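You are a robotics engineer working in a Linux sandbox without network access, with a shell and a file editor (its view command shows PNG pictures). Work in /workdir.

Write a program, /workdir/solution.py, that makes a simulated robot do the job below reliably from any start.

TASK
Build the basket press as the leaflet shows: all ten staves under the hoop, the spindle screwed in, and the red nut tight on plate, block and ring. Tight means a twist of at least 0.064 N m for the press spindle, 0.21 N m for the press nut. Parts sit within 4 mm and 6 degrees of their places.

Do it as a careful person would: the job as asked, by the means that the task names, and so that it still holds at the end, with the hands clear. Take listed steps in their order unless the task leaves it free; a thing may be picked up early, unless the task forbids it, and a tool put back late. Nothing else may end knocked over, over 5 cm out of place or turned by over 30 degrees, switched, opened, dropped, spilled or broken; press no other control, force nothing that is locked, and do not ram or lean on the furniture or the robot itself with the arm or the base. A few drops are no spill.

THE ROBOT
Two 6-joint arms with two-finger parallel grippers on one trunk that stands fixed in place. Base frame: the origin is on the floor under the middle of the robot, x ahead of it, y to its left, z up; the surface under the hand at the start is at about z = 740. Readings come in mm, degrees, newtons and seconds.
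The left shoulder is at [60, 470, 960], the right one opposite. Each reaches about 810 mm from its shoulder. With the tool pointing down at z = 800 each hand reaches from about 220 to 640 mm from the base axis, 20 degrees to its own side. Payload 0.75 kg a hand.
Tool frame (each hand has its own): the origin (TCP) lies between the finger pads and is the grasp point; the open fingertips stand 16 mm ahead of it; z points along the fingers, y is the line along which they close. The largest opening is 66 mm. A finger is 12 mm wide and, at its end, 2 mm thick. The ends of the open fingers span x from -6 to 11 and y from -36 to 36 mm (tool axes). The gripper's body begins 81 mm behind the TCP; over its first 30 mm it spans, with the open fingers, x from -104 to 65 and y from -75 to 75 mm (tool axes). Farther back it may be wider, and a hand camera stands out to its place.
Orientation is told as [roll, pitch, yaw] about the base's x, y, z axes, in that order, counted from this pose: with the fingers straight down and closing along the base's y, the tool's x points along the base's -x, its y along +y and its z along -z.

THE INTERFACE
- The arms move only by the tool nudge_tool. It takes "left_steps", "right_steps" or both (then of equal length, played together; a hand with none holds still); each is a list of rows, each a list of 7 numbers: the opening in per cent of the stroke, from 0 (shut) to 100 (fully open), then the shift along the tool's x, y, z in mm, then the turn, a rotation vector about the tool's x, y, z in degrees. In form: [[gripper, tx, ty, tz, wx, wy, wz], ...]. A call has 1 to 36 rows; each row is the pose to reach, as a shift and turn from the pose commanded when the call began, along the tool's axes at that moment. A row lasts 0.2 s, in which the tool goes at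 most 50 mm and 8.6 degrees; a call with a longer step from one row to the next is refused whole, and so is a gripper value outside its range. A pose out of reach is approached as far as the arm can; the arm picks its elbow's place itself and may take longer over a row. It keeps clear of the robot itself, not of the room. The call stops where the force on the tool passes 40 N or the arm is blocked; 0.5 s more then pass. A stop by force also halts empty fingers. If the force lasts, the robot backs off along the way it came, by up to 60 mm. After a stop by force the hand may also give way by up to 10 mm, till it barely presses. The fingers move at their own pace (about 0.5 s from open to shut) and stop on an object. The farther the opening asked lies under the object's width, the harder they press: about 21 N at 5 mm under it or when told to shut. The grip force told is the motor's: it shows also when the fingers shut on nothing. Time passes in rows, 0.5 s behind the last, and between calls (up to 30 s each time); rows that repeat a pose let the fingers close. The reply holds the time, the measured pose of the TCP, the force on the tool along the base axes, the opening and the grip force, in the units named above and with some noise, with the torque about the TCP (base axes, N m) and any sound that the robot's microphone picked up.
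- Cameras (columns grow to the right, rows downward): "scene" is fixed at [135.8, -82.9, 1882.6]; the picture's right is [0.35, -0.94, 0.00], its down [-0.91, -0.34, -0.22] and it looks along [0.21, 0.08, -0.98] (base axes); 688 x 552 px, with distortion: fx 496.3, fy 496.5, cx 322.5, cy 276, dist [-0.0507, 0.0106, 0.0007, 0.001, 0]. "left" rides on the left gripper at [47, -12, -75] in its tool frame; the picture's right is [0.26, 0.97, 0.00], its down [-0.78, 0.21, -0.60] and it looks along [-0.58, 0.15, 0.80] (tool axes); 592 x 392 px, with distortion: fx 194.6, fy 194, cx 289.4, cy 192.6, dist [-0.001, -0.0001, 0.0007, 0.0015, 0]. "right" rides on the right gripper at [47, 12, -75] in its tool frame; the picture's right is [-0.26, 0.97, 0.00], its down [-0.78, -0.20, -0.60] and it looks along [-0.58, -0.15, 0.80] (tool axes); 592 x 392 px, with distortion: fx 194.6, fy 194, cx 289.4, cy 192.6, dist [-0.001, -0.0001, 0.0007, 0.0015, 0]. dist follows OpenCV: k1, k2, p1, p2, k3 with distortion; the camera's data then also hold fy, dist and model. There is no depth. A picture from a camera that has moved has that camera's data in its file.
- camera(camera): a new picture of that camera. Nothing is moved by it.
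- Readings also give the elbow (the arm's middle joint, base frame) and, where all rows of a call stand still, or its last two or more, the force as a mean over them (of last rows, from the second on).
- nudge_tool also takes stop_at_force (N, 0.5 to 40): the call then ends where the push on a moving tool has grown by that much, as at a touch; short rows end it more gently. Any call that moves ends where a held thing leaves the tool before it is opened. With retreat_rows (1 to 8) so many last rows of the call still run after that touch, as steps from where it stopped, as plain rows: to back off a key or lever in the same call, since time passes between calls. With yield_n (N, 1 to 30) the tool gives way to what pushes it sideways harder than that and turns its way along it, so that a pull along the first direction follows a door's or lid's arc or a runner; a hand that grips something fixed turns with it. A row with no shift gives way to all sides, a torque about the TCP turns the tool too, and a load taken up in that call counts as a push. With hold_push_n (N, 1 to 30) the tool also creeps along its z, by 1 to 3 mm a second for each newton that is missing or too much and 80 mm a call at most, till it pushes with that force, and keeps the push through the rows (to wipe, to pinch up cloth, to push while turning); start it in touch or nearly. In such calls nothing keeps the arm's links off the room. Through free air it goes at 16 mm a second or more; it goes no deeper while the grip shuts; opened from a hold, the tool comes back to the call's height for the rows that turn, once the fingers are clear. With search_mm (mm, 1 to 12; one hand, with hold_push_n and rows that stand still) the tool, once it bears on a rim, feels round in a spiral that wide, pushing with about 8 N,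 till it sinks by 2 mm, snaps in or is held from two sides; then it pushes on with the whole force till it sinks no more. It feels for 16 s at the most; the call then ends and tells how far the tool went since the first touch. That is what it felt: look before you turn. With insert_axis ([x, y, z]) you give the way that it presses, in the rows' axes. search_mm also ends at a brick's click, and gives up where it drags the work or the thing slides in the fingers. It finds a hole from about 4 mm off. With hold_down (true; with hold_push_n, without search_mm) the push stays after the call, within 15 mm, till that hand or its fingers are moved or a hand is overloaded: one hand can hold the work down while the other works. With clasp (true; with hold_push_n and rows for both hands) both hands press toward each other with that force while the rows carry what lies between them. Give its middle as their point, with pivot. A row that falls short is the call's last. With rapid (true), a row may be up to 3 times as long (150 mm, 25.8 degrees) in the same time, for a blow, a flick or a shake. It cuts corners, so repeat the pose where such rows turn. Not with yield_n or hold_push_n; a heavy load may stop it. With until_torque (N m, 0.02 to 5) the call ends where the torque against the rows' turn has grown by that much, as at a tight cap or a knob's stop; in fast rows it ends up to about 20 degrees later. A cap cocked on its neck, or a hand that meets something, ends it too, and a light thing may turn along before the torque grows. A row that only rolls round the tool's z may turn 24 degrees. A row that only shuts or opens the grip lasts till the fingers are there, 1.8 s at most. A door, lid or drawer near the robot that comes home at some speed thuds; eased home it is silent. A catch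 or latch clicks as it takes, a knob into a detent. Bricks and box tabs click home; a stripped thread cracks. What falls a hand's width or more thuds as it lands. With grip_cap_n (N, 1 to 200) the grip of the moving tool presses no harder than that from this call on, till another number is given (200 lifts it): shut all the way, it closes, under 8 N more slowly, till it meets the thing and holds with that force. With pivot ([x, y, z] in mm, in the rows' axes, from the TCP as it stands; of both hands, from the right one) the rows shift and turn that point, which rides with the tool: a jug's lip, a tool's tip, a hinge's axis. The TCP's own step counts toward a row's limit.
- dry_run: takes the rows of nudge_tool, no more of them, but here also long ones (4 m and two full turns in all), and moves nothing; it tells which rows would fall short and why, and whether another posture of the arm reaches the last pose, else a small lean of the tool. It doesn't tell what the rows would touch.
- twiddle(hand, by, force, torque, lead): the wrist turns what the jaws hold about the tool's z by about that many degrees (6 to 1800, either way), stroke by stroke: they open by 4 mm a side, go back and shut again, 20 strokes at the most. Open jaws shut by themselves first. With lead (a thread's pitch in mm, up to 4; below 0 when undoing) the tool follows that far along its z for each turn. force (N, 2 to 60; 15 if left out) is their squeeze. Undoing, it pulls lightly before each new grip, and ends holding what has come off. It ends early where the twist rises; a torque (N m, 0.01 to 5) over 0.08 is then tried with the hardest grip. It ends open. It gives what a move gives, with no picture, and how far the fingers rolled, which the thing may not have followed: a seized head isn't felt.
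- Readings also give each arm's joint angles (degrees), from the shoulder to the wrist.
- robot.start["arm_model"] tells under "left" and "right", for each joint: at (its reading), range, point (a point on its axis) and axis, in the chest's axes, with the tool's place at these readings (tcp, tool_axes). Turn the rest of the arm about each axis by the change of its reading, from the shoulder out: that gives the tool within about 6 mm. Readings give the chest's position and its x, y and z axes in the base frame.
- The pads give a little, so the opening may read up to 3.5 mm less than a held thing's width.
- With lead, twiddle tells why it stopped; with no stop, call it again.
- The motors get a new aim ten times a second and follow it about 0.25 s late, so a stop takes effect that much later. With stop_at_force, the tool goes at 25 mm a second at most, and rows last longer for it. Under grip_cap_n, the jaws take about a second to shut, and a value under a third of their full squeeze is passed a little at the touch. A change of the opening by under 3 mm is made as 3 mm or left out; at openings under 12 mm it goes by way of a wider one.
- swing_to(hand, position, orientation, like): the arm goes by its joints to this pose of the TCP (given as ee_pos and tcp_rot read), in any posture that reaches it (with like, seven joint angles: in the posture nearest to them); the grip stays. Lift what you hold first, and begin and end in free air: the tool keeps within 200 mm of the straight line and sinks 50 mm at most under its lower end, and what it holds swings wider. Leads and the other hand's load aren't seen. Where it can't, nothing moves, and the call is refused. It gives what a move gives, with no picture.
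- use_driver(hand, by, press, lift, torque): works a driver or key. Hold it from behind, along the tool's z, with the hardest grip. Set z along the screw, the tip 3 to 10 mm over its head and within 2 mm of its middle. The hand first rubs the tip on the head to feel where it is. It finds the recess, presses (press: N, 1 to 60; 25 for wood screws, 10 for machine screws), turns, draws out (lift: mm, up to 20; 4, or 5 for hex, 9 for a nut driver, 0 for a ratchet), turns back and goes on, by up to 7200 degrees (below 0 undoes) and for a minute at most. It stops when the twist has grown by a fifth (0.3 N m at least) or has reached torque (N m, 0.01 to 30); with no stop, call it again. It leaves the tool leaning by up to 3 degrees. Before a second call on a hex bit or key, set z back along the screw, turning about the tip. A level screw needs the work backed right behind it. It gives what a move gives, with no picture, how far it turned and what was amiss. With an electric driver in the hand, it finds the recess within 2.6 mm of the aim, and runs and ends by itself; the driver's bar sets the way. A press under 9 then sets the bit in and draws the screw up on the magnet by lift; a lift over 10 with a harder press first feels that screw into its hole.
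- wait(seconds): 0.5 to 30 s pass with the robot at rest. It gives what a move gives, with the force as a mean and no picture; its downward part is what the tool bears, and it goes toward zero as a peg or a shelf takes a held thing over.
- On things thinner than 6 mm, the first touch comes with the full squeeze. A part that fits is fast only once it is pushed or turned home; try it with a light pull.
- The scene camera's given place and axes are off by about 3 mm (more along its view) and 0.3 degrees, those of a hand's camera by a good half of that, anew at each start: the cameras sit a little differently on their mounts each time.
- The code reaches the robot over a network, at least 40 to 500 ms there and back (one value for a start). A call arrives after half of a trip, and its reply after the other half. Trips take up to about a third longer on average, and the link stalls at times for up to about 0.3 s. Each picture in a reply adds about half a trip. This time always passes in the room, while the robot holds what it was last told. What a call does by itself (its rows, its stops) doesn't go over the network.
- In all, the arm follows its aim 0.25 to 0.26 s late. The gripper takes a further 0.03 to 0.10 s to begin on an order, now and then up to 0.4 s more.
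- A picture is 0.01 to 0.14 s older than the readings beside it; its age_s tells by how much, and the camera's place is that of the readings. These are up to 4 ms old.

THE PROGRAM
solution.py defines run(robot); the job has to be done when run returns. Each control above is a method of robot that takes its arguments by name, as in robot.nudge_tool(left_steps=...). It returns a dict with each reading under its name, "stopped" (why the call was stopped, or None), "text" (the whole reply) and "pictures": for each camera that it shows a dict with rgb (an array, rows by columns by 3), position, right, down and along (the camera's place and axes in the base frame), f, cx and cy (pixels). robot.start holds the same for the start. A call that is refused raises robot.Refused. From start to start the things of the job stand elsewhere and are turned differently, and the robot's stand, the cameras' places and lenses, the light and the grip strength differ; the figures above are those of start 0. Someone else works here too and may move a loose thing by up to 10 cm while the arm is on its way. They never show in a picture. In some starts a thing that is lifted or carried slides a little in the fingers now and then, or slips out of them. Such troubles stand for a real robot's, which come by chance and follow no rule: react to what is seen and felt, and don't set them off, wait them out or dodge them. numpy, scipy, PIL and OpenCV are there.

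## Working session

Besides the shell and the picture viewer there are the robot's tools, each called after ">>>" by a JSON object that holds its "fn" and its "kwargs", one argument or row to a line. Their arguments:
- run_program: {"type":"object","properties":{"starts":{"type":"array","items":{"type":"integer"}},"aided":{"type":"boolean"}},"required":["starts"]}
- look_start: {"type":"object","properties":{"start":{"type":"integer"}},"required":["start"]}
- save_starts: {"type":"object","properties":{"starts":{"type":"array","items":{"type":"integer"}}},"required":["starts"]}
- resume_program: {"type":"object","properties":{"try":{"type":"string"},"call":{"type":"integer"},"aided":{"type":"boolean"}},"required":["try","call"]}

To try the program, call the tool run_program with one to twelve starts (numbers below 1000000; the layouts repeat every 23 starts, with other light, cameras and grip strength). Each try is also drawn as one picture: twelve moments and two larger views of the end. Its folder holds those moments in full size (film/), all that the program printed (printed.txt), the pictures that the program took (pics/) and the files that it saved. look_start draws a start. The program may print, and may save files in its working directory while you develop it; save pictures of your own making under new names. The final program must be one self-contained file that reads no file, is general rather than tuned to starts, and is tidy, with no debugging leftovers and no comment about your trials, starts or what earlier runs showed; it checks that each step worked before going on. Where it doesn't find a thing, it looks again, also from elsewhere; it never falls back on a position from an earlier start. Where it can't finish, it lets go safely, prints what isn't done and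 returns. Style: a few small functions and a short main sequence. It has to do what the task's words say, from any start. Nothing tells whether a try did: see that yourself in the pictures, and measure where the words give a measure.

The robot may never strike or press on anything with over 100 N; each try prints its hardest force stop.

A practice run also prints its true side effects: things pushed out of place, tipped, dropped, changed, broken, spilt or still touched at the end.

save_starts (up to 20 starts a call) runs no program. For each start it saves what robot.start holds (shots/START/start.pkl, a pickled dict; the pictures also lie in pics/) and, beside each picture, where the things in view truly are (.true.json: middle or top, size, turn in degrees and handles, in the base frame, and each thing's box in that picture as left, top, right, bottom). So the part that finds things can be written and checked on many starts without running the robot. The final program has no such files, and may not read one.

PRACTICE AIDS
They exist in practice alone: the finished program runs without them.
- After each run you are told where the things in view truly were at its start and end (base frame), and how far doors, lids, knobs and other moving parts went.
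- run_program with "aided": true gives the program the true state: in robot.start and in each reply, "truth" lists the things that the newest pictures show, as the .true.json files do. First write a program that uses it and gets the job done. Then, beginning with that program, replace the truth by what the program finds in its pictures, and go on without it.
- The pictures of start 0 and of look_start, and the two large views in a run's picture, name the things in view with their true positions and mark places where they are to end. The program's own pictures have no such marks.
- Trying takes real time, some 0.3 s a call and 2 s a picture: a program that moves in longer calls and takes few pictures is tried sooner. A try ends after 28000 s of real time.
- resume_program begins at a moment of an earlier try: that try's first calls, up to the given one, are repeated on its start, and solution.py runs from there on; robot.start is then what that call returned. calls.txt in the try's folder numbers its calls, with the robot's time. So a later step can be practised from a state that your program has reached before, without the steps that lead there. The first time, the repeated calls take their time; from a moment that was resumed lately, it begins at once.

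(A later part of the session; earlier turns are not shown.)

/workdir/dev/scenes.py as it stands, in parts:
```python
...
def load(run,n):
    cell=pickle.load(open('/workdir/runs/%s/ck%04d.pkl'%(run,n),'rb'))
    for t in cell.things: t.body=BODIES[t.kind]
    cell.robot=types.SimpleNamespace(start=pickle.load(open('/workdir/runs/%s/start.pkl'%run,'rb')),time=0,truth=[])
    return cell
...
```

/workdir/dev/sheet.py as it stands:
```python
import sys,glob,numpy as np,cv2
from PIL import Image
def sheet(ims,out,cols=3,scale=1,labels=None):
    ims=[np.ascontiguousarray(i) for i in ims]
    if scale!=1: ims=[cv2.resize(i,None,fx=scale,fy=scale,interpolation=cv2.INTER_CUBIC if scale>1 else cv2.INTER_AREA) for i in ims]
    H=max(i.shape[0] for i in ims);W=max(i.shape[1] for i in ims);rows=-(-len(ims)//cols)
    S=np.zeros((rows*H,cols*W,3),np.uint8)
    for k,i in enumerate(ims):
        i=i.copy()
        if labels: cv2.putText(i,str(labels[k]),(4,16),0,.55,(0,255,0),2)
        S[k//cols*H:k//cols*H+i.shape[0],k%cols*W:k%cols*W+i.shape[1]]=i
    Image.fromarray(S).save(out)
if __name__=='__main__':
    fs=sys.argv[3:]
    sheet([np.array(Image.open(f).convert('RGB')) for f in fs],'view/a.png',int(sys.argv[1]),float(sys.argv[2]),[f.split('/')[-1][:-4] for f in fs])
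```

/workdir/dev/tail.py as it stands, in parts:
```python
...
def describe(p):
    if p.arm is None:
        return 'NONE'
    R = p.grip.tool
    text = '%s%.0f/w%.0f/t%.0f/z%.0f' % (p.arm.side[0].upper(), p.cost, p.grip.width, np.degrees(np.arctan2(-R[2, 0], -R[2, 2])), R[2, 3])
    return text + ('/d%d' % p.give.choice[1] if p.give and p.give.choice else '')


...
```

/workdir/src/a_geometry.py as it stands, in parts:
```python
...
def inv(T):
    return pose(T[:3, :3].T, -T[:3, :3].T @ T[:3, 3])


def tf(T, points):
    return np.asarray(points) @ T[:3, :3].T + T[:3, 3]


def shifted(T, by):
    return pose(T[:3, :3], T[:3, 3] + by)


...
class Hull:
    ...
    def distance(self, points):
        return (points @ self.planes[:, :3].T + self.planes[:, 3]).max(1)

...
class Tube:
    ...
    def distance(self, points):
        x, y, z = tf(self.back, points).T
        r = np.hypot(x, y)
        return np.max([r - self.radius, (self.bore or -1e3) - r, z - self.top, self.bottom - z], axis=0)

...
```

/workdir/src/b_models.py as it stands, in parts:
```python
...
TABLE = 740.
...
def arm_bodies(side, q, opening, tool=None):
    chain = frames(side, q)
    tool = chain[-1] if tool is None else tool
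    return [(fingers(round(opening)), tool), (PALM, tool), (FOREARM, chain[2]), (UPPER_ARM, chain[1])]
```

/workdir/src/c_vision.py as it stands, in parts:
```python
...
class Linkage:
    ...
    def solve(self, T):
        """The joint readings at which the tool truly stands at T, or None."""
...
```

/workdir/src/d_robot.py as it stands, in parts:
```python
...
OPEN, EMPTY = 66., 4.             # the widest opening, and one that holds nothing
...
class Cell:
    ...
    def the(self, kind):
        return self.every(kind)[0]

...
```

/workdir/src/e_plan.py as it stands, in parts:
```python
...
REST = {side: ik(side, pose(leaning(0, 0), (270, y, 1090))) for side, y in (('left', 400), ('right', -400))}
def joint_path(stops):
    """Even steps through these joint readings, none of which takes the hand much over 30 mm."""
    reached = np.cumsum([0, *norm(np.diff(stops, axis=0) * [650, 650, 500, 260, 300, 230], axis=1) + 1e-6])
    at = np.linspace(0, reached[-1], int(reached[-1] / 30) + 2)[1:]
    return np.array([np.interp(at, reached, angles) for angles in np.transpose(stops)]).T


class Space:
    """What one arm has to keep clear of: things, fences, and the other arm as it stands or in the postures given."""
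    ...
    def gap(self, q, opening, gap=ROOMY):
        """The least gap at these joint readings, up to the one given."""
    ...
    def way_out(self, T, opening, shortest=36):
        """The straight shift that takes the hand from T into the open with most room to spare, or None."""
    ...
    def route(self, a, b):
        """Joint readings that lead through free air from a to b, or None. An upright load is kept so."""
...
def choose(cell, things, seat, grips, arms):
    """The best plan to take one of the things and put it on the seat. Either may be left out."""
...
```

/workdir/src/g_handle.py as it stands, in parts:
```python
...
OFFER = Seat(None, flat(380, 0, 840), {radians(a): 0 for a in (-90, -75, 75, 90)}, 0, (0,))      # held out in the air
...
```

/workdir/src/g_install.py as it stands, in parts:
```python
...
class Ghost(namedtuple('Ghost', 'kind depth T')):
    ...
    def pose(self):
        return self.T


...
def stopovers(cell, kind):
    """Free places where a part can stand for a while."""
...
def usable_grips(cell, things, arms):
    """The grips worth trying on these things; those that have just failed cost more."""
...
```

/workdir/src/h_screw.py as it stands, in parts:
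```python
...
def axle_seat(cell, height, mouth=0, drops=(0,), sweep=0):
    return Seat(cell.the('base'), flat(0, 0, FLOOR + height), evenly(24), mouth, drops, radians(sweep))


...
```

```bash
cd /workdir && cat src/f_fallen.py src/f_survey.py; cat dev/scenes.py dev/o.py dev/rd.py dev/ed.py dev/build.py; ls dev; ls runs | tail -14
```

```text
# ---------------------------------------------------------------- finding a long part that has fallen

SCATTER = 230.                    # how far from the hand a part may come to rest


def edge_field(image):
    """The edges of an image as doubled directions: complex numbers of a size up to 1."""
    image = np.log(image.clip(0) + 12)
    slope = cv2.Sobel(image, -1, 1, 0) - 1j * cv2.Sobel(image, -1, 0, 1)
    return ((slope ** 2).sum(2) / ((abs(slope) ** 2).sum(2) + .25)).astype(np.complex64)


class Clue:
    """The sharp edges in a picture that neither the known things nor the leaflet's drawings account for."""

    def __init__(self, view, things, leaflet):
        self.view, self.eye, screens = view, view.eye(), view.occluders()
        if view.fit(things, commit=False):
            self.eye = view.last.eye
        field, known = edge_field(view.image + 40), np.zeros((*view.image.shape[:2], 2), np.float32)
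        field = gaussian_filter(field, .6) - gaussian_filter(field, 2.5)
        for a, middle, b in np.vstack([view.visible(thing, self.eye, screens)[1] for thing in things]):
            way = -2 * heading((b - a)[::-1])
            cv2.line(known, *np.rint([2 * a - middle, 2 * b - middle]).astype(int), (cos(way), sin(way)), 2)
        alike = (field * (known @ [1, 1j])).real.clip(0) / (abs(field) + 1e-6)
        field *= (1 - alike ** 2) / (gaussian_filter(abs(field), 5) + .06)
        rays = view.rays(np.argwhere(np.ones(field.shape))[:, ::-1].astype(float))
        back = inv(leaflet.pose()) @ self.eye
        field[leaflet.body.solids[0].hides(back[:3, 3], tf(back, 2000 * rays), 4).reshape(field.shape)] = 0
        self.field = np.pad(field[1:-1, 1:-1], 1)

    def support(self, points, directions):
        """How well it shows edges that pass these points in these directions; a mean over each row."""
        uv = self.view.project(points, self.eye)
        way = np.angle((self.view.project(points + directions, self.eye) - uv) @ [1j, 1])
        column, row = np.moveaxis(np.rint(uv).clip(0, np.array(self.field.shape[::-1]) - 1).astype(int), -1, 0)
        return (self.field[row, column] * np.exp(-2j * way)).real.clip(-1, 1).mean(-1)

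    def lines(self, length, near):
        """For each straight edge in the picture, the places in space (pairs of ends) where it may lie."""
        heights = TABLE + np.array([h for h in product(np.arange(2, 175, 3.5), repeat=2) if min(h) < 80])
        for segment in cv2.createLineSegmentDetector(quant=1).detect(self.view.image[..., 1].astype(np.uint8))[0]:
            rays = self.view.rays(segment.reshape(2, 2)) @ self.eye[:3, :3].T
            ends = self.eye[:3, 3] + rays * ((heights - self.eye[2, 3]) / np.minimum(rays[:, 2], -.01))[..., None]
            span = norm(ends[:, 1] - ends[:, 0], axis=1)
            ends = ends[(span > .3 * length) & (span < 1.1 * length) & (norm((ends.mean(1) - near)[:, :2], axis=1) < SCATTER)]
            if len(ends) and norm(segment[0, :2] - segment[0, 2:]) > 12 and line_support([self], ends[:1]) > .2:
                yield ends


def line_support(clues, ends):
    points = np.linspace(ends[:, 0], ends[:, 1], 11, axis=1)[:, 1:-1]
    return sum(clue.support(points, .01 * np.diff(ends, axis=1)) for clue in clues)


def rested(T, body):
    """The pose of a body's middle, set square and down on the table where it nearly is so."""
    up = T[2, :3] * (abs(T[2, :3]) > (.2, .2, .07))
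    T = T @ twist(np.r_[0, 0, 0, np.cross(unit(up), T[2, :3])])
    floating = tf(T, body.cloud - body.middle)[:, 2].min() - TABLE
    return shifted(T, -floating * (floating < 4) * UP)


def toppled(cell, thing, views):
    """Poses of its middle in which a long part that is lost may lie, lean or stand, the likeliest first."""
    others, size, rng = [t for t in cell.landmarks() if t is not thing], thing.body.high - thing.body.low, np.random.default_rng(0)
    clues, corners = [Clue(view, others, cell.the('leaflet')) for view in views], np.array(list(product((-.5, .5), (-.5, .5), (0,)))) * size
    points = np.array([c + (0, 0, z * size[2]) for c in corners for z in np.linspace(-.44, .44, 7)]
                      + [(x, y, z) * size for x, y, z in product((-.25, .25), (-.5, .5), (-.48, .48))])
    directions = np.array([UP] * 28 + [(1, 0, 0)] * 8)

    def best(turns, middles, count):
        turned = turns.as_matrix().swapaxes(1, 2)
        placed = points @ turned + middles[:, None]
        up, floating = turned[..., 2], placed[..., 2].min(1) - TABLE
        unrest = .4 * abs(up[:, 0] * up[:, 1]) + .4 * np.minimum(abs(up[:, 2]), .1) + .01 * np.minimum(abs(floating), 4 - floating.clip(None, 0))
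        merit = np.mean([clue.support(placed, directions @ turned) for clue in clues], axis=0) - unrest
        order = np.argsort(-merit)[:count]
        return merit[order], turns[order], middles[order]

    lines, found, solids = [], [], [(t.body, t.pose()) for t in others] + cell.fences
    for ends in (ends for clue in clues for ends in clue.lines(size[2], thing.lost_at)):
        merit = line_support(clues, ends) * norm(ends[:, 1] - ends[:, 0], axis=1) ** .5
        lines += [(merit[i], ends[i]) for i in np.argsort(-merit)[:2]]
    for _, (a, b) in sorted(lines, key=lambda line: -line[0])[:200]:
        way = unit(b - a)
        rolls = Rotation.from_euler('zyz', [(r, np.arccos(way[2]), heading(way)) for r in evenly(24) for _ in range(4)])
        middles = np.tile([a + way * size[2] / 2, b - way * size[2] / 2], (48, 1))
        found.append(best(rolls, middles + rolls.apply(np.tile(corners[[0, 0, 1, 1]], (24, 1))), 1))
    tried = []
    for merit, turns, middles in sorted(found, key=lambda f: -f[0][0]):
        T = pose(turns[0].as_matrix(), middles[0]) @ pose(p=-thing.body.middle)
        if len(tried) < 40 and all(body.distance(tf(inv(at) @ T, thing.body.cloud), 1) > -6 for body, at in solids):
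            for spread in (2, 1.5, 1, .7, .5):
                i, jolt = rng.integers(len(turns), size=150), spread * rng.normal(size=(150, 6)) * (1, 1, 3, .02, .02, .12)
                merit, turns, middles = best(turns[i] * Rotation.from_rotvec(jolt[:, 3:]), middles[i] + turns[i].apply(jolt[:, :3]), 5)
            tried.append((merit[0], pose(turns[0].as_matrix(), middles[0])))
    tried.sort(key=lambda trial: -trial[0])
    for i, (merit, T) in enumerate(tried):
        if all(norm(T[:3, 3] - better[:3, 3]) > 6 for _, better in tried[:i]):
            thing.merit = merit  #dbg
            yield rested(T, thing.body)
# ---------------------------------------------------------------- finding things

MESH = 2.                         # mm per cell of the maps
BENCH = (130, 898), (-700, 596)
YAWS = {'base': range(-18, 18, 6), 'leaflet': range(-8, 9, 2), 'rack': range(0, 180, 3), 'nut': range(0, 180, 8),
        'holder': range(0, 90, 10)}
STATIONS = [[(350, 360, -5, -8), (450, 360, 22, -8), (450, 100, 22, -8), (350, 100, -5, -8)],     # x, y, tilt, azimuth
            [(300, 230, -15, -8), (540, 420, 45, 0), (540, 220, 45, -8), (480, 40, 38, -25)]]
UNSEEN = Body(box((200, 900), (-700, 900), (TABLE, 915))), np.eye(4)
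NEXT_DOOR = 440.                  # how far to the left of the base the next workplace begins
NEXT_WORKPLACE = Body(box((150, 900), (NEXT_DOOR, 1200), (TABLE, 860)), box((150, 900), (700, 1200), (TABLE, 960)))


def plan_edges(parts):
    """The level edges that show from above, by height: places and doubled directions, as complex numbers."""
    eye, out = np.array([0, 0, 1e5]), {}
    lines = [tf(T, line) for body, T in parts for solid in body.solids for line in solid.edges(tf(inv(T), eye))]
    for a, b in (pair for line in lines for pair in pairwise(line) if abs(pair[0][2] - pair[1][2]) < .1):
        n = int(norm(b - a) / MESH) + 1
        points = a + (np.arange(n)[:, None] + .5) / n * (b - a)
        hidden = np.any([s.hides(tf(inv(T), eye), tf(inv(T), points), -.6) for body, T in parts for s in body.solids], axis=0)
        for x, y, z in points[~hidden]:
            out.setdefault(round(z / 4) * 4, []).append((x + 1j * y, norm(b - a) / n * np.exp(2j * heading(b - a))))
    return {z: np.array(edges).T for z, edges in out.items()}


def edge_map(view, X, Y, z):
    """The picture's edges laid onto the plane at that height, as doubled directions."""
    uv = view.project(np.dstack([X, Y, np.full_like(X, TABLE + z)]), view.eye())
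    return edge_field(view.sample(uv)) * view.inside(uv)


def match_map(edges, spectra, yaw, slack):
    """How well the edges, turned by yaw, match all pictures at each place, give or take slack."""
    total, stencils, size = sum(abs(d).sum() for _, d in edges.values()), {}, 2 * int(slack / MESH) + 1
    for z, (places, directions) in edges.items():
        stencil, at = np.zeros_like(spectra[0][z]), np.round(places * np.exp(1j * yaw) / MESH)
        np.add.at(stencil, (at.real.astype(int), at.imag.astype(int)), directions * np.exp(2j * yaw) / total)
        stencils[z] = fft2(stencil).conj()
    matches = (ifft2(sum(spectrum[z] * stencils[z] for z in edges)).real.clip(0) for spectrum in spectra)
    return cv2.blur(sum(cv2.dilate(m, np.ones((size, size))) ** 2 for m in matches), (size // 2 | 1,) * 2)


def candidates(cell, thing, views, slack):
    """Places on the table where the thing may stand, the likeliest first."""
    kit = cell.kit(thing)
    edges = plan_edges([(thing.body, np.eye(4))] + [(t.body, t.local()) for t in kit[1:]])
    X, Y = np.meshgrid(*[np.arange(*span, MESH) for span in BENCH], indexing='ij')
    spectra = [{z: fft2(edge_map(view, X, Y, z)) for z in edges} for view in views]
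    score, turned = np.zeros_like(X), np.zeros_like(X)
    for yaw in radians(YAWS.get(thing.kind, [0])):
        match = match_map(edges, spectra, yaw, slack)
        turned[match > score], score = yaw, np.maximum(score, match)
    score[Y > cell.the('base').pose()[1, 3] + NEXT_DOOR] = 0
    ground = np.c_[X.ravel(), Y.ravel(), np.full(X.size, TABLE + 3)]
    for other in (t for t in cell.things if t not in kit and t.parent is None):
        points = tf(inv(other.pose()), ground)
        score[np.min([s.distance(points) for s in other.body.solids], axis=0).reshape(X.shape) < 8] = 0
    while score.max() > 0:
        best = np.unravel_index(score.argmax(), score.shape)
        yield flat(X[best], Y[best], TABLE, turned[best])
        score[np.hypot(X - X[best], Y - Y[best]) < 25] = 0


def find(cell, thing, views):
    """Looks for a thing that stands on the table. Returns whether it is there."""
    belief, slack, trials = cell.belief, 24 if thing.kind == 'base' else 8, []
    sigma = (slack * .7, 25 if thing.kind == 'leaflet' else slack * .7, .2, .1, .1, 4)
    x, P = belief.x, belief.P
    for T in islice(candidates(cell, thing, views, slack), 4):
        belief.x, belief.P = x, P
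        thing.put(T, sigma)
        trials.append((fit_all(views, cell.kit(thing), .55), T, belief.x, belief.P))
        if trials[-1][0] > .8:
            break
    say('  find', thing.kind, [(round(float(t[0]), 2), t[1][:2, 3].tolist()) for t in trials])  #dbg
    for share, T, *state in sorted(trials, key=lambda trial: -trial[0])[:2]:
        thing.put(T, sigma)
        belief.x, belief.P = state
        if thing.kind == 'leaflet' and share > .3:      # an obstacle only: its shape is too rough to learn from
            T, belief.x, belief.P = thing.pose(), x, P
            thing.put(T, ON_TABLE)
            return True
        if share > .55 or share > .3 and refit(inspect(cell, cell.kit(thing)), cell.kit(thing), [thing]) > SEEN:
            return True
    belief.x, belief.P = x, P
    thing.put(NOWHERE, sigma)
    return False


def scan(cell, stations):
    """Pictures of the table: one from above with the arms out of the way, and one from each hand at each station."""
    for arm in sorted(cell.arms, key=lambda arm: -abs(arm.link.pose()[1, 3])):
        park(cell, arm)
    views = [cell.view()]
    for arm in (arm for arm in cell.arms if not arm.held):
        side = np.sign(SHOULDER[arm.side][1])
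        for x, y, tilt, azimuth in stations:
            q = arm.link.solve(pose(leaning(side * radians(azimuth), radians(tilt)), (x, side * y, 985)))
            if q is not None:
                travel(cell, arm, q)
                views.append(cell.view(arm))
        park(cell, arm)
    return views


def look_around(cell, target):
    """Pictures of a place from directions that lie far apart, never twice the same."""
    for arm in cell.arms:
        park(cell, arm)
    views, target = [cell.view()], target + cell.rng.normal(size=3) * 10
    for arm, count in zip(sorted(cell.arms, key=lambda arm: -norm(target - SHOULDER[arm.side])), (4, 7)):
        def novelty(q):
            ray = unit(tf(arm.link.pose(q), arm.mount[:3, 3]) - target)
            return min(norm(ray - unit(view.eye()[:3, 3] - target)) for view in views) + ray[2] / 2 + cell.rng.random() / 10

        postures = list(viewpoints(Space(cell, arm), target, (260, 340)))
        while postures and len(views) < count:
            postures.sort(key=novelty)
            with suppress(Trouble):
                travel(cell, arm, postures.pop())
                views.append(cell.view(arm))
                refit(views[-1:], cell.landmarks(), [arm.link])
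        park(cell, arm)
    return views


def survey(cell, things):
    """Finds these things, wherever they stand. Till then the arms keep above all that may be on the table."""
    views = []
    cell.fences.append(UNSEEN)
    try:
        for stations in STATIONS:
            views += scan(cell, stations)
            things = [thing for thing in things if not find(cell, thing, views)]
            if not things:
                return
    finally:
        cell.fences.pop()
    raise Trouble('not found: ' + ', '.join(thing.kind for thing in things))


def calibrate(cell, arm):
    """Looks at the base from those postures in which the hand's place is least sure."""
    postures = list(viewpoints(Space(cell, arm), cell.the('base').pose()[:3, 3], [330], (0, 60, -60, 120, -120)))
    for _ in range(4):
        say('  doubt', np.percentile([arm.link.doubt(q) for q in postures], [0, 50, 100]), len(postures))  #dbg
        postures.sort(key=lambda q: arm.link.doubt(q) * cell.rng.uniform(.95, 1))
        travel(cell, arm, postures.pop())
        before = arm.link.pose()  #dbg
        refit([cell.view(arm)], cell.landmarks(), [arm.link])
        say('  calibrated', np.degrees(arm.q), err(arm.link.pose(), before))  #dbg
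    park(cell, arm)


def find_parts(cell):
    survey(cell, [thing for thing in cell.things if thing.parent is None])
    base = cell.the('base')
    cell.fences = [(NEXT_WORKPLACE, flat(0, base.pose()[1, 3], 0)), (leaflet_body(900), cell.the('leaflet').pose())]
    for arm in cell.arms:
        calibrate(cell, arm)
"random scenes with one fallen stave, built on checkpoints"
from lib import *
import lib,re
register()
RUNS=['037_start24','037_start25','037_start27','037_start28','037_start29','037_start32','037_start34','037_start35']
def load(run,n):
    cell=pickle.load(open('/workdir/runs/%s/ck%04d.pkl'%(run,n),'rb'))
    for t in cell.things: t.body=BODIES[t.kind]
    cell.robot=types.SimpleNamespace(start=pickle.load(open('/workdir/runs/%s/start.pkl'%run,'rb')),time=0,truth=[])
    return cell
def scene(seed):
    rng=np.random.default_rng(seed);run=RUNS[seed%len(RUNS)]
    marks=[(int(m[1]),int(m[2])) for l in open('/workdir/runs/%s/o.txt'%run) if (m:=re.match(r'\s*(\d+) POCKET (\d)',l))]
    n,k=marks[rng.integers(len(marks))];cell=load(run,n)
    for arm in cell.arms: arm.link.q=REST[arm.side].copy();arm.opening=arm.width=OPEN
    free=[t for t in cell.every('stave') if t not in cell.fitted];thing=free[rng.integers(len(free))]
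    a,b=thing.pose()[:3,3],pocket(cell,k).pose()[:3,3];others=[t for t in cell.things if t is not thing]
    while True:
        at=a+(b-a)*rng.uniform(0,1)+rng.normal(size=3)*65;edge=rng.random()<.35
        R=rot(2,rng.uniform(0,2*pi))@rot(1,pi/2)@rot(2,0 if edge else pi/2)
        floor=TABLE+10*(rng.random()<.3)
        T=pose(R,(at[0],at[1],floor+(14 if edge else 5)))@pose(p=(0,0,-50))
        d=[min(t.body.distance(tf(inv(t.pose())@T,thing.body.cloud),5),thing.body.distance(tf(inv(T)@t.pose(),t.body.cloud),5)) for t in others]
        rack=cell.the('rack');mid=tf(inv(rack.pose()),tf(T,(0,0,50)))
        if min(d)>-.8 and (floor==TABLE or abs(mid[0])<112 and abs(mid[1])<65) and at[0]<cell.the('leaflet').pose()[0,3]+10: break
    thing.put(T,ON_TABLE);thing.depth=0
    return cell,thing,pocket(cell,k),'%d %s/%d k%d %s%s (%.0f,%.0f) yaw %.0f'%(seed,run[-2:],n,k,'edge' if edge else 'flat','R'*int(floor>TABLE),*thing.middle()[:2],np.degrees(heading(T[:,2]))%180)
"o.py RUN first last [exclude regex]: compact log"
import sys,re
run,a,b=sys.argv[1],int(sys.argv[2]),int(sys.argv[3]);ex=sys.argv[4] if len(sys.argv)>4 else 'down \\[|leave|approach'
out=[];last=None
for l in open(run if '/' in run else f'/workdir/runs/{run}/o.txt'):
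    m=re.match(r'\s*(\d+) (.*)',l)
    if not m: out.append(l.rstrip());continue
    n,t=int(m[1]),m[2]
    if not a<=n<=b or re.search(ex,t): continue
    t=re.sub(r'\s+',' ',t).strip().replace('[ ','[').replace(' ]',']').replace('. ',' ').replace('.]',']').replace('-0 ','0 ').replace('TRUE ','T').replace('fit ','').replace('(mine ','m').replace('])',']')
    t=re.sub(r' t=\d+ cpu=\d+','',t);t=re.sub(r'(?<![\d.])0\.(\d\d)',r'.\1',t);t=re.sub(r' ([lrs])\d+:[.\d]+/',r' \1',t)
    if n==last: out[-1]+=' | '+t
    else: out.append(f'{n} {t}')
    last=n
print('\n'.join(o[:330] for o in out))
"rd.py RUN first last [name]: readings and the truth of the nearest thing"
import sys,pickle,numpy as np
log=pickle.load(open(f'/workdir/runs/{sys.argv[1]}/log.pkl','rb'));a,b=map(int,sys.argv[2:4]);nm=sys.argv[4] if len(sys.argv)>4 else ''
for n,name,k,r in log:
    if a<=n<=b and name!='camera' and 'refused' not in r:
        s='left' if 'left_steps' in k else 'right';rows=k.get(s+'_steps',[]);p=np.array(r[s+'_ee_pos'])
        T=[t for t in r.get('truth') or [] if nm in t['name']];t=min(T,key=lambda t:np.linalg.norm(p-t['centre'])) if T else None
        print(n,s[0],len(rows),'t%.0f'%r['time'],p.round().astype(int).tolist(),'w',r[s+'_gripper_width'],'g',r[s+'_finger_force'],'F',np.round(r[s+'_contact_force']).astype(int).tolist(),t and (t['name'].split()[-1],[int(c) for c in t['centre']],int(t['yaw']),t['tilt']),(r['stopped'] or '')[:60])
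import re
def sub(f,a,b):
    p='/workdir/src/'+f;s=open(p).read();assert s.count(a)==1,(f,a,s.count(a));open(p,'w').write(s.replace(a,b))
def cut(f,start,end,new):
    p='/workdir/src/'+f;s=open(p).read();i=s.index(start);j=s.index(end,i) if end else len(s);open(p,'w').write(s[:i]+new+s[j:])
"build.py [final | RUN CALL] ; env EXTRA=file appended"
import glob,sys,re,os
def source(final=False,resume=None):
    s='\n\n'.join(open(f).read() for f in sorted(glob.glob('/workdir/src/*.py')))
    if final: return ''.join(l for l in s.splitlines(True) if not l.rstrip().endswith('#dbg'))
    s+=open('/workdir/dev/tail.py').read().replace('RESUME = None','RESUME = %r'%(resume,))
    return s+('\n\n'+open(os.environ['EXTRA']).read() if os.environ.get('EXTRA') else '')
if __name__=='__main__':
    a=sys.argv[1:]
    s=source(a==['final'],(a[0],int(a[1])) if len(a)==2 else None);compile(s,'solution.py','exec')
    open('/workdir/solution.py','w').write(s);print(len(s.splitlines()),'lines')
B0.pkl
C0.pkl
V.pkl
V2.pkl
__pycache__
ba.py
ba2.py
ba3.py
basepos.py
body.py
build.py
cov.py
crop.py
ctl.py
ctl2.py
dims.py
dims2.py
drift.py
dry.py
ed.py
exp.py
fake.py
falls.py
g1.py
g2.py
g3.py
grab.py
kin.py
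lean.py
lean2.py
lean3.py
lib.py
lint.py
logbot.py
lost
mont.py
mont2.py
moved.py
moves.py
o.py
places.json
rd.py
rep.py
replay.py
rob.py
scenes.py
sheet.py
short.py
sv.py
t1.py
t10.py
t11.py
t12.py
t13.py
t14.py
t15.py
t16.py
t17.py
t18.py
t19.py
t2.py
t20.py
t21.py
t22.py
t3.py
t4.py
t5.py
t6.py
t7.py
t8.py
t9.py
tab.py
tail.py
tilt.py
track.py
tries.py
tune.py
tune2.py
u1.py
u2.py
u3.py
u4.py
u5.py
u6.py
u7.py
u8.py
u9.py
v1.py
v2.py
vis.py
w0.py
w1.py
w2.py
w3.py
w4.py
wp.py
ws.py
x_body.py
x_drop.py
x_one.py
x_slip.py
040_start45
041_start45
042_start42
043_start42
044_start46
044_start48
044_start49
044_start51
044_start52
044_start53
044_start55
044_start56
044_start58
044_start59
```

```bash
cd /workdir && cp -r src /tmp/src_bak_7 && cat dev/lib.py dev/tail.py | head -120; python3 dev/o.py 044_start56 425 620 'down \[' | cut -c1-260; ls runs/044_start56 | head -50 | tr '\n' ' '
```

```text
import glob,sys,pickle,json
for f in sorted(glob.glob('/workdir/src/*.py')): exec(compile(open(f).read(),f,'exec'),globals())
exec(compile(open('/workdir/dev/tail.py').read(),'/workdir/dev/tail.py','exec'),globals())
np.set_printoptions(suppress=True,linewidth=200,precision=2)
from sheet import sheet
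def paint(rgb,polys,scale=3,box=None,gamma=.7,dots=None):
    im=((rgb/255.)**gamma*255).astype(np.uint8);x0,y0,x1,y1=box or (0,0,im.shape[1],im.shape[0])
    im=cv2.resize(im[y0:y1,x0:x1],None,fx=scale,fy=scale,interpolation=cv2.INTER_CUBIC)
    f=lambda uv:(((np.clip(uv,-3000,3000)-[x0,y0]+.5)*scale-.5)*16).astype(np.int32)
    for c,ls in polys:
        for uv in ls: cv2.polylines(im,[f(uv)],False,c,1,cv2.LINE_AA,4)
    for c,ps in dots or []:
        for p in f(np.array(ps).reshape(-1,2)): cv2.circle(im,(int(p[0]),int(p[1])),14,c,-1,cv2.LINE_AA,4)
    return im


# ================================================================ development only
import pickle, sys, types, time, os, traceback
np.set_printoptions(suppress=True, linewidth=200, precision=1)
RESUME = None
OUT, LOG = [], []


def say(*a):
    if not OUT:
        OUT.append(open('o.txt', 'w'))
    print('%4d' % LOG[0].n if LOG else '', *a, file=OUT[0], flush=True)


def err(A, B):
    E = inv(B) @ A
    return np.r_[E[:3, 3], np.degrees(rotvec(E[:3, :3]))]


def now(cell):
    return 't=%.0f cpu=%.0f' % (cell.robot.time, time.process_time())


def truth(cell, thing):
    name = dict(ring='thrust', holder='spindle', rack='stave holder', stave='oak').get(thing.kind, thing.kind)
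    c = tf(thing.pose(), thing.body.middle)
    found = [t for t in cell.robot.truth if name in t['name']]
    if not found:
        return ''
    t = min(found, key=lambda t: norm(t['centre'] - c))
    return 'TRUE %s yaw %.0f tilt %s (mine %s)' % (np.array(t['centre']), t['yaw'], t['tilt'], c - t['centre'])


def describe(p):
    if p.arm is None:
        return 'NONE'
    R = p.grip.tool
    text = '%s%.0f/w%.0f/t%.0f/z%.0f' % (p.arm.side[0].upper(), p.cost, p.grip.width, np.degrees(np.arctan2(-R[2, 0], -R[2, 2])), R[2, 3])
    return text + ('/d%d' % p.give.choice[1] if p.give and p.give.choice else '')


def register():
    module = sys.modules['prog'] = types.ModuleType('prog')
    for k, v in list(globals().items()):
        if isinstance(v, type) and v.__module__.split('.')[0] not in ('scipy', 'numpy', 'itertools', 'functools', 'collections', 'contextlib'):
            v.__module__ = 'prog'
            setattr(module, k, v)


def mark(cell, undone=None):
    if undone is not None:
        cell.undone = undone
    robot, cell.robot = cell.robot, None
    register()
    pickle.dump(cell, open('ck%04d.pkl' % robot.n, 'wb'))
    cell.robot = robot
    robot.save()
    return now(cell)


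def resumed(cell, undone):
    if RESUME:
        register()
        robot, cell = cell.robot, pickle.load(open('/workdir/runs/%s/ck%04d.pkl' % RESUME, 'rb'))
        cell.robot, robot.n, undone = robot, RESUME[1], cell.undone
        for thing in cell.things:
            thing.body = BODIES[thing.kind]
        for arm in cell.arms:
            if arm.held and not getattr(arm.held, 'grip', None):
                arm.held.grip = cell.failed_grips[-1]
        cell.mended = not cell.work
    return cell, undone


class Log:
    def __init__(s, robot):
        s.robot, s.start, s.Refused, s.n, s.time, s.truth = robot, dict(robot.start), robot.Refused, 0, 0, []
        if RESUME:
            s.start = pickle.load(open('/workdir/runs/%s/start.pkl' % RESUME[0], 'rb'))
        pickle.dump(s.start, open('start.pkl', 'wb'))
        s.log = []

    def __getattr__(s, name):
        def call(**k):
            try:
                r = getattr(s.robot, name)(**k)
            except s.robot.Refused as e:
                s.log.append((s.n, name, k, {'refused': str(e)}))
                say('REFUSED', name, e)
                raise
            s.n += 1
            s.time, s.truth = r.get('time', s.time), r.get('truth') or s.truth
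            for cam, p in r.get('pictures', {}).items():
                p['tag'] = (cam, s.n)
            s.log.append((s.n, name, k, {**r, 'pictures': {c: {**p, 'rgb': None} for c, p in r.get('pictures', {}).items()}}))
            odd = [l for l in r.get('text', '').split('\n') if l and not l.startswith(('left', 'right', 'time', 'chest', 'taken', 'stops so far'))]
            if odd or r.get('stopped'):
                say('  REPLY', name, r.get('stopped'), [l for l in odd if l != r.get('stopped')])
            return r
        return call

    def save(s):
        pickle.dump(s.log, open('log.pkl', 'wb'))


425 base 11 .70* .70 l217 r190 | hoop 1 .70* .79* l81 | hoop 1 .70* r75 | height -0.7 owed 0.0
429 leave left [0 0 36]
432 base 11 .71* .74 l254 r197 | guess hoop .62* .84* | placed [0.5 -0.9 -1.7 -0.1 0.1 -0] | STEP ['centring the hoop'] | STEP ['starting the spindle'] | plan spindle R1/w13/t70/z73/d0 to [380 0 840]
435 approach right [-35 31.3 17.1]
437 holder 2 .72* r114
439 holder 2 .78* r141
445 gripped 13.2 miss [-1.2 0.2 -0.6] [-0.2 0 0.8]
446 leave right [0 0 36]
448 spindle 1 .79* r47 | in hand [-2.4 0.4 -0.6 -0.1 -0.2 0.2]
450 plan spindle L0/w13/t20/z136/d0 to seat
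451 approach left [-3.9 17 46.9]
453 base 18 .76* l282 | spindle 1 .46* .53 .66* l33
455 base 18 .76* l254 | spindle 1 .67* .86* l44
459 gripped 13.2 miss [-0.2 -0.3 -0.1] [0.2 2.3 -0.1]
460 leave right [-0.1 -33.7 12.5]
461 TROUBLE no free way for the right arm | leave left [9.6 34.1 6.3]
463 leave right [-0.1 -33.7 12.6]
467 base 18 .63* .64 l422 r394 | spindle 1 .84* r51 | shown [-2.3 0.1 1.8 -0.1 4.1 0]
469 approach left [0 0 12]
482 base 19 .61* .63 l284
485 base 19 .77* l318
487 base 19 .53* .54 .54 l464
491 base 19 .52* .58 .59 r310
494 base 19 .57* .60 r295
497 base 19 .55* .54 .53 r362
498 guess spindle .59* .63 .59 .58 .17 .16 .58 .64 .21 .22 .09 .09 | searched .59 None [479.5 -64.8 746.8] [1 0 -0]
502 base 19 .58* .63 l238
505 base 19 .73* l395
507 base 19 .61* .61 l452
510 base 19 .61* .60 r324
512 base 19 .76* r188
514 base 19 .53* .55 .56 r263
515 guess spindle .62* .61 .60 .53 | searched .62 None [477.9 -63.1 746.6] [1 0 0] | shove right [477.9 -63.1 746.6] [493.9 -46.5 760.4] [0.1 0.1 -1] [-135.9 -141.2 0]
517 approach right [0 0 50]
520 base 18 .49* .64* r64 | spindle 1 .66* .64 r83
522 spindle 1 .77* r115
527 shoved [1.4 1.6 -1.3] [2.7 2.6 -0.5]
528 leave right [11 10.5 32.6]
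534 spindle 1 .52* .54 .52 r62
539 base 19 .58* .55 l146
542 base 19 .63* .65 l315
544 base 19 .74* l100
548 base 19 .48* .49 .52 r226
551 base 19 .50* .49 .52 r136
553 base 19 .64* .64 r73
554 guess spindle .57* .58 .57 .58 .55 .61 .65* .54 .47 .49 .11 .11 | searched .65 None [355.9 -204.8 747] [0 1 0]
559 base 19 .57* .59 l77
562 base 19 .59* .59 l212
564 base 19 .63* .62 l110
567 base 19 .52* .52 .56 r202
570 base 19 .50* .50 .51 r113
573 base 19 .55* .58 .61 r208
574 guess spindle .66* .61 .57 .55 .55 .59 .59 .60 .40 .58 .07 .07 | searched .66 None [347.5 -196.5 746.7] [1 0 0] | TROUBLE neither hand can bring the spindle to its place
577 spindle 1 .62* .63 r62 | TROUBLE neither hand can bring the spindle to its place
581 spindle 1 .58* .52 r60 | TROUBLE neither hand can bring the spindle to its place
585 spindle 1 .60* .60 r62 | TROUBLE neither hand can bring the spindle to its place
589 spindle 1 .59* .58 r62 | TROUBLE neither hand can bring the spindle to its place
591 END
calls.txt ck0000.pkl ck0044.pkl ck0087.pkl ck0123.pkl ck0156.pkl ck0193.pkl ck0226.pkl ck0252.pkl ck0291.pkl ck0325.pkl ck0355.pkl ck0391.pkl ck0432.pkl ck0461.pkl ck0574.pkl ck0577.pkl ck0581.pkl ck0585.pkl ck0589.pkl film film.png log.pkl o.txt pics printed.txt solution.py start.pkl 
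```

```bash
cd /workdir && export OMP_NUM_THREADS=1 OPENBLAS_NUM_THREADS=1 && cat > dev/y1.py <<'E'
from scenes import *
cell=load('044_start56',461)
L,Rr=cell.arms
print([a.held and a.held.kind for a in cell.arms],[a.width for a in cell.arms],[a.opening for a in cell.arms])
for a in cell.arms: print(np.degrees(a.q),a.link.pose()[:3,3],a.link.pose()[:3,2])
sp=Space(cell,Rr)
print('gap',sp.gap(Rr.q,Rr.width,60), 'rest gap', sp.gap(REST['right'],Rr.width,60))
names=[t.kind for t in cell.things if t is not Rr.held]+['stand']+['f%d'%i for i in range(len(cell.fences))]+['fingers','palm','fore','upper']
def who(sp,q,op):
    tool=sp.arm.link.pose(q);out=[]
    for k,(body,T) in enumerate(arm_bodies(sp.arm.side,q,op,tool)):
        cloud,back=tf(T,body.cloud),inv(T)
        for i,(other,to_other,points,pad) in enumerate(sp.solids):
            g=min(other.distance(tf(to_other,cloud),60),body.distance(tf(back,points),60))-pad
            out.append((round(g,1),k,names[i]))
        out.append((round(cloud[:,2].min()-TABLE,1),k,'table'))
    return sorted(out)[:2]
print(who(sp,Rr.q,Rr.width))
for q in joint_path([Rr.q,REST['right']])[:8]: print(Rr.link.pose(q)[:3,3],who(sp,q,Rr.width))
print(sp.route(Rr.q,REST['right']))
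for s in (36,65,100):
    out=sp.way_out(Rr.link.pose(),Rr.width,s);print(s,out)
    if out is not None:
        q=Rr.link.solve(shifted(Rr.link.pose(),out));r=sp.route(q,REST['right']);print(who(sp,q,Rr.width),r is not None)
E
python3 dev/y1.py; python3 dev/rd.py 044_start56 456 482
```

```text
['spindle', None] [13.2, 40.0] [0, 40]
[-52.41  27.66  70.37 -13.65  59.39  28.28] [378.15   4.46 972.77] [ 0.11 -0.39 -0.91]
[  36.96   26.98  108.31   99.73   53.63 -132.56] [377.85 -40.42 918.62] [ 0.    0.94 -0.35]
gap 18.885079031092744 rest gap 60
[(np.float64(18.9), 0, 'spindle'), (np.float64(23.8), 1, 'palm')]
[374.1  -44.05 929.48] [(np.float64(15.5), 1, 'palm'), (np.float64(20.8), 0, 'fingers')]
[370.18 -48.21 939.74] [(np.float64(7.1), 1, 'palm'), (np.float64(19.1), 0, 'fingers')]
[366.11 -52.88 949.4 ] [(np.float64(1.2), 1, 'palm'), (np.float64(15.1), 0, 'fingers')]
[361.95 -58.05 958.45] [(np.float64(5.8), 1, 'palm'), (np.float64(16.8), 0, 'fingers')]
[357.73 -63.71 966.9 ] [(np.float64(11.3), 1, 'palm'), (np.float64(22.3), 0, 'fingers')]
[353.49 -69.84 974.76] [(np.float64(17.3), 1, 'palm'), (np.float64(27.0), 0, 'fingers')]
[349.27 -76.43 982.05] [(np.float64(23.9), 1, 'palm'), (np.float64(32.8), 0, 'fingers')]
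[345.12 -83.47 988.78] [(np.float64(30.9), 1, 'palm'), (np.float64(37.8), 0, 'fingers')]
None
36 [ -0.14 -33.73  12.59]
[(np.float64(26.1), 1, 'palm'), (np.float64(31.7), 0, 'fingers')] True
65 [ -0.25 -60.89  22.74]
[(np.float64(35.4), 1, 'palm'), (48, 0, 'fingers')] True
100 [ -0.38 -93.68  34.98]
[(48, 0, 'fingers'), (48, 0, 'fore')] True
456 l 3 t955 [373, 1, 985] w 30.0 g 0.1 F [2, -4, 1] None 
457 l 3 t956 [373, -2, 983] w 30.0 g 0.1 F [1, -1, 1] None 
458 l 3 t958 [374, -3, 979] w 30.0 g 0.0 F [-1, 1, 0] None 
459 l 3 t960 [374, -3, 979] w 13.2 g 23.3 F [-2, 3, 1] None 
460 r 3 t961 [368, -8, 913] w 40.0 g 0.0 F [1, 2, -2] None 
461 r 3 t963 [366, -41, 922] w 40.0 g 0.0 F [2, 3, -2] None 
462 l 3 t965 [384, 30, 977] w 13.2 g 22.9 F [3, -4, -1] None 
463 l 9 t967 [375, -8, 972] w 13.2 g 22.7 F [-2, 3, 0] None 
464 r 3 t969 [365, -74, 932] w 40.0 g 0.2 F [2, 1, -2] None 
465 r 4 t971 [370, -112, 951] w 40.0 g 0.1 F [3, 1, 0] None 
468 r 31 t981 [269, -399, 1089] w 40.0 g 0.0 F [0, 0, -2] None 
469 r 3 t982 [269, -400, 1090] w 65.9 g 0.1 F [0, 0, -2] None 
470 l 4 t985 [417, -8, 900] w 13.2 g 23.7 F [-3, 4, 0] None 
471 l 3 t986 [414, -9, 896] w 13.2 g 22.9 F [-3, 3, 0] None 
472 l 3 t988 [416, -11, 893] w 13.2 g 23.1 F [0, 1, -1] None 
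473 l 3 t989 [416, -11, 890] w 13.2 g 23.0 F [0, 0, 1] None 
474 l 3 t991 [416, -11, 883] w 13.2 g 22.1 F [-1, 0, 1] None 
475 l 6 t993 [417, -13, 880] w 13.2 g 23.1 F [0, 2, 6] None 
476 l 6 t995 [421, -16, 880] w 13.2 g 23.1 F [0, 0, 13] None 
477 l 3 t997 [422, -17, 879] w 23.1 g 0.1 F [1, -4, 0] None 
478 l 33 t1004 [263, 406, 1066] w 23.1 g 0.1 F [2, -1, 1] None 
479 l 3 t1006 [262, 406, 1066] w 65.7 g 0.0 F [2, -1, 0] None 
481 l 36 t1015 [415, 245, 840] w 65.7 g 0.1 F [0, 1, 1] None 
```

```bash
cd /workdir && export OMP_NUM_THREADS=1 OPENBLAS_NUM_THREADS=1 && cat > dev/y2.py <<'E'
from scenes import *
cell=load('044_start56',574)
for arm in cell.arms: arm.link.q=REST[arm.side].copy();arm.opening=arm.width=OPEN
sp=cell.the('spindle');print(sp.pose()[:3,3],sp.pose()[:3,2],sp.parent)
for t in cell.things:
    if t.kind!='stave': print(t.kind,t.pose()[:3,3])
seat=axle_seat(cell,-1,1,(0,),70)
g=usable_grips(cell,[sp],cell.arms);print(len(g))
for gr in g:
    print([describe(choose(cell,[sp],None,[gr],[a])) for a in cell.arms],[describe(choose(cell,[],s,[gr],[a])) for s in (seat,stopovers(cell,'spindle')[0],OFFER) for a in cell.arms])
E
python3 dev/y2.py; grep -i spindle runs/044_start56/printed.txt | tail -3
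```

```text
[ 294.8  -146.02  746.62] [ 0.72 -0.69  0.  ] None
base [547.14 144.95 740.39]
leaflet [712.15 145.54 739.94]
rack [521.17 376.93 739.98]
hoop [545.34 144.75 867.2 ]
plate [606.83   6.91 740.01]
nut [311.74 144.05 740.17]
holder [ 533.34 -237.58  740.08]
block [ 635.13 -117.6   740.05]
ring [ 627.87 -272.17  740.  ]
spindle [ 294.8  -146.02  746.62]
33
['NONE', 'R7/w13/t90/z145'] ['NONE', 'NONE', 'NONE', 'R3/w13/t90/z145/d0', 'L5/w13/t90/z145/d0', 'R5/w13/t90/z145/d0']
['NONE', 'R5/w13/t80/z133'] ['NONE', 'NONE', 'NONE', 'R2/w13/t80/z133/d0', 'L3/w13/t80/z133/d0', 'R3/w13/t80/z133/d0']
['NONE', 'R5/w13/t70/z135'] ['NONE', 'NONE', 'NONE', 'R1/w13/t70/z135/d0', 'L2/w13/t70/z135/d0', 'R2/w13/t70/z135/d0']
['NONE', 'R6/w13/t60/z136'] ['L7/w13/t60/z136/d0', 'NONE', 'NONE', 'R1/w13/t60/z136/d0', 'L2/w13/t60/z136/d0', 'R1/w13/t60/z136/d0']
['NONE', 'R7/w13/t50/z136'] ['L7/w13/t50/z136/d0', 'NONE', 'NONE', 'R2/w13/t50/z136/d0', 'L2/w13/t50/z136/d0', 'R2/w13/t50/z136/d0']
['NONE', 'R10/w13/t-90/z125'] ['NONE', 'NONE', 'NONE', 'R7/w13/t-90/z125/d0', 'L8/w13/t-90/z125/d0', 'R8/w13/t-90/z125/d0']
['NONE', 'R9/w13/t-80/z127'] ['NONE', 'NONE', 'NONE', 'R5/w13/t-80/z127/d0', 'L6/w13/t-80/z127/d0', 'R6/w13/t-80/z127/d0']
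['NONE', 'R8/w13/t-70/z130'] ['L18/w13/t-70/z130/d0', 'NONE', 'NONE', 'R4/w13/t-70/z130/d0', 'L5/w13/t-70/z130/d0', 'R5/w13/t-70/z130/d0']
['NONE', 'R9/w13/t-60/z130'] ['L10/w13/t-60/z130/d0', 'NONE', 'NONE', 'R4/w13/t-60/z130/d0', 'L5/w13/t-60/z130/d0', 'R5/w13/t-60/z130/d0']
['NONE', 'R10/w13/t-50/z132'] ['L13/w13/t-50/z132/d0', 'NONE', 'NONE', 'R5/w13/t-50/z132/d0', 'L6/w13/t-50/z132/d0', 'R6/w13/t-50/z132/d0']
['NONE', 'R12/w13/t-40/z133'] ['L9/w13/t-40/z133/d0', 'NONE', 'NONE', 'R8/w13/t-40/z133/d0', 'L7/w13/t-40/z133/d0', 'R7/w13/t-40/z133/d0']
['NONE', 'R8/w13/t90/z117'] ['NONE', 'NONE', 'NONE', 'R5/w13/t90/z117/d0', 'L6/w13/t90/z117/d0', 'R6/w13/t90/z117/d0']
['NONE', 'R7/w13/t80/z105'] ['NONE', 'NONE', 'NONE', 'R3/w13/t80/z105/d0', 'L4/w13/t80/z105/d0', 'R4/w13/t80/z105/d0']
['NONE', 'R6/w13/t70/z107'] ['NONE', 'NONE', 'NONE', 'R2/w13/t70/z107/d0', 'L3/w13/t70/z107/d0', 'R3/w13/t70/z107/d0']
['NONE', 'R7/w13/t60/z108'] ['NONE', 'NONE', 'NONE', 'R2/w13/t60/z108/d0', 'L3/w13/t60/z108/d0', 'R3/w13/t60/z108/d0']
['NONE', 'R8/w13/t50/z108'] ['L14/w13/t50/z108/d0', 'NONE', 'NONE', 'R3/w13/t50/z108/d0', 'L3/w13/t50/z108/d0', 'R3/w13/t50/z108/d0']
['NONE', 'R11/w13/t-90/z97'] ['NONE', 'NONE', 'NONE', 'R16/w13/t-90/z97/d8', 'L9/w13/t-90/z97/d0', 'R9/w13/t-90/z97/d0']
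['NONE', 'R10/w13/t-80/z99'] ['NONE', 'NONE', 'NONE', 'R6/w13/t-80/z99/d0', 'L7/w13/t-80/z99/d0', 'R7/w13/t-80/z99/d0']
['NONE', 'R9/w13/t-70/z102'] ['NONE', 'NONE', 'NONE', 'R5/w13/t-70/z102/d0', 'L6/w13/t-70/z102/d0', 'R6/w13/t-70/z102/d0']
['NONE', 'R10/w13/t-60/z102'] ['NONE', 'NONE', 'NONE', 'R6/w13/t-60/z102/d0', 'L6/w13/t-60/z102/d0', 'R6/w13/t-60/z102/d0']
['NONE', 'R11/w13/t-50/z104'] ['NONE', 'NONE', 'NONE', 'R6/w13/t-50/z104/d0', 'L7/w13/t-50/z104/d0', 'R7/w13/t-50/z104/d0']
['NONE', 'R13/w13/t-40/z105'] ['L10/w13/t-40/z105/d0', 'NONE', 'NONE', 'R9/w13/t-40/z105/d0', 'L8/w13/t-40/z105/d0', 'R8/w13/t-40/z105/d0']
['NONE', 'R9/w13/t90/z80'] ['NONE', 'NONE', 'NONE', 'R7/w13/t90/z80/d0', 'L8/w13/t90/z80/d0', 'R8/w13/t90/z80/d0']
['NONE', 'R8/w13/t80/z68'] ['NONE', 'NONE', 'NONE', 'R4/w13/t80/z68/d0', 'L5/w13/t80/z68/d0', 'R5/w13/t80/z68/d0']
['NONE', 'R7/w13/t70/z70'] ['NONE', 'NONE', 'NONE', 'R3/w13/t70/z70/d0', 'L4/w13/t70/z70/d0', 'R4/w13/t70/z70/d0']
['NONE', 'R8/w13/t60/z71'] ['NONE', 'NONE', 'NONE', 'R3/w13/t60/z71/d0', 'L4/w13/t60/z71/d0', 'R4/w13/t60/z71/d0']
['NONE', 'R9/w13/t50/z71'] ['NONE', 'NONE', 'NONE', 'R4/w13/t50/z71/d0', 'L5/w13/t50/z71/d0', 'R4/w13/t50/z71/d0']
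['NONE', 'R12/w13/t-90/z60'] ['NONE', 'NONE', 'NONE', 'NONE', 'L10/w13/t-90/z60/d0', 'R10/w13/t-90/z60/d0']
['NONE', 'R11/w13/t-80/z62'] ['NONE', 'NONE', 'NONE', 'NONE', 'L9/w13/t-80/z62/d0', 'R8/w13/t-80/z62/d0']
['NONE', 'R10/w13/t-70/z65'] ['NONE', 'NONE', 'NONE', 'R13/w13/t-70/z65/d8', 'L8/w13/t-70/z65/d0', 'R7/w13/t-70/z65/d0']
['NONE', 'R11/w13/t-60/z65'] ['NONE', 'NONE', 'NONE', 'R7/w13/t-60/z65/d0', 'L7/w13/t-60/z65/d0', 'R7/w13/t-60/z65/d0']
['NONE', 'R12/w13/t-50/z67'] ['NONE', 'NONE', 'NONE', 'R8/w13/t-50/z67/d0', 'L8/w13/t-50/z67/d0', 'R8/w13/t-50/z67/d0']
['NONE', 'R14/w13/t-40/z68'] ['NONE', 'NONE', 'NONE', 'R10/w13/t-40/z68/d0', 'L10/w13/t-40/z68/d0', 'R10/w13/t-40/z68/d0']
Trouble with starting the spindle: neither hand can bring the spindle to its place.
Trouble with starting the spindle: neither hand can bring the spindle to its place.
Not done: starting the spindle, screwing the spindle in, the plate, the block, the ring, starting the nut, tightening the nut
```

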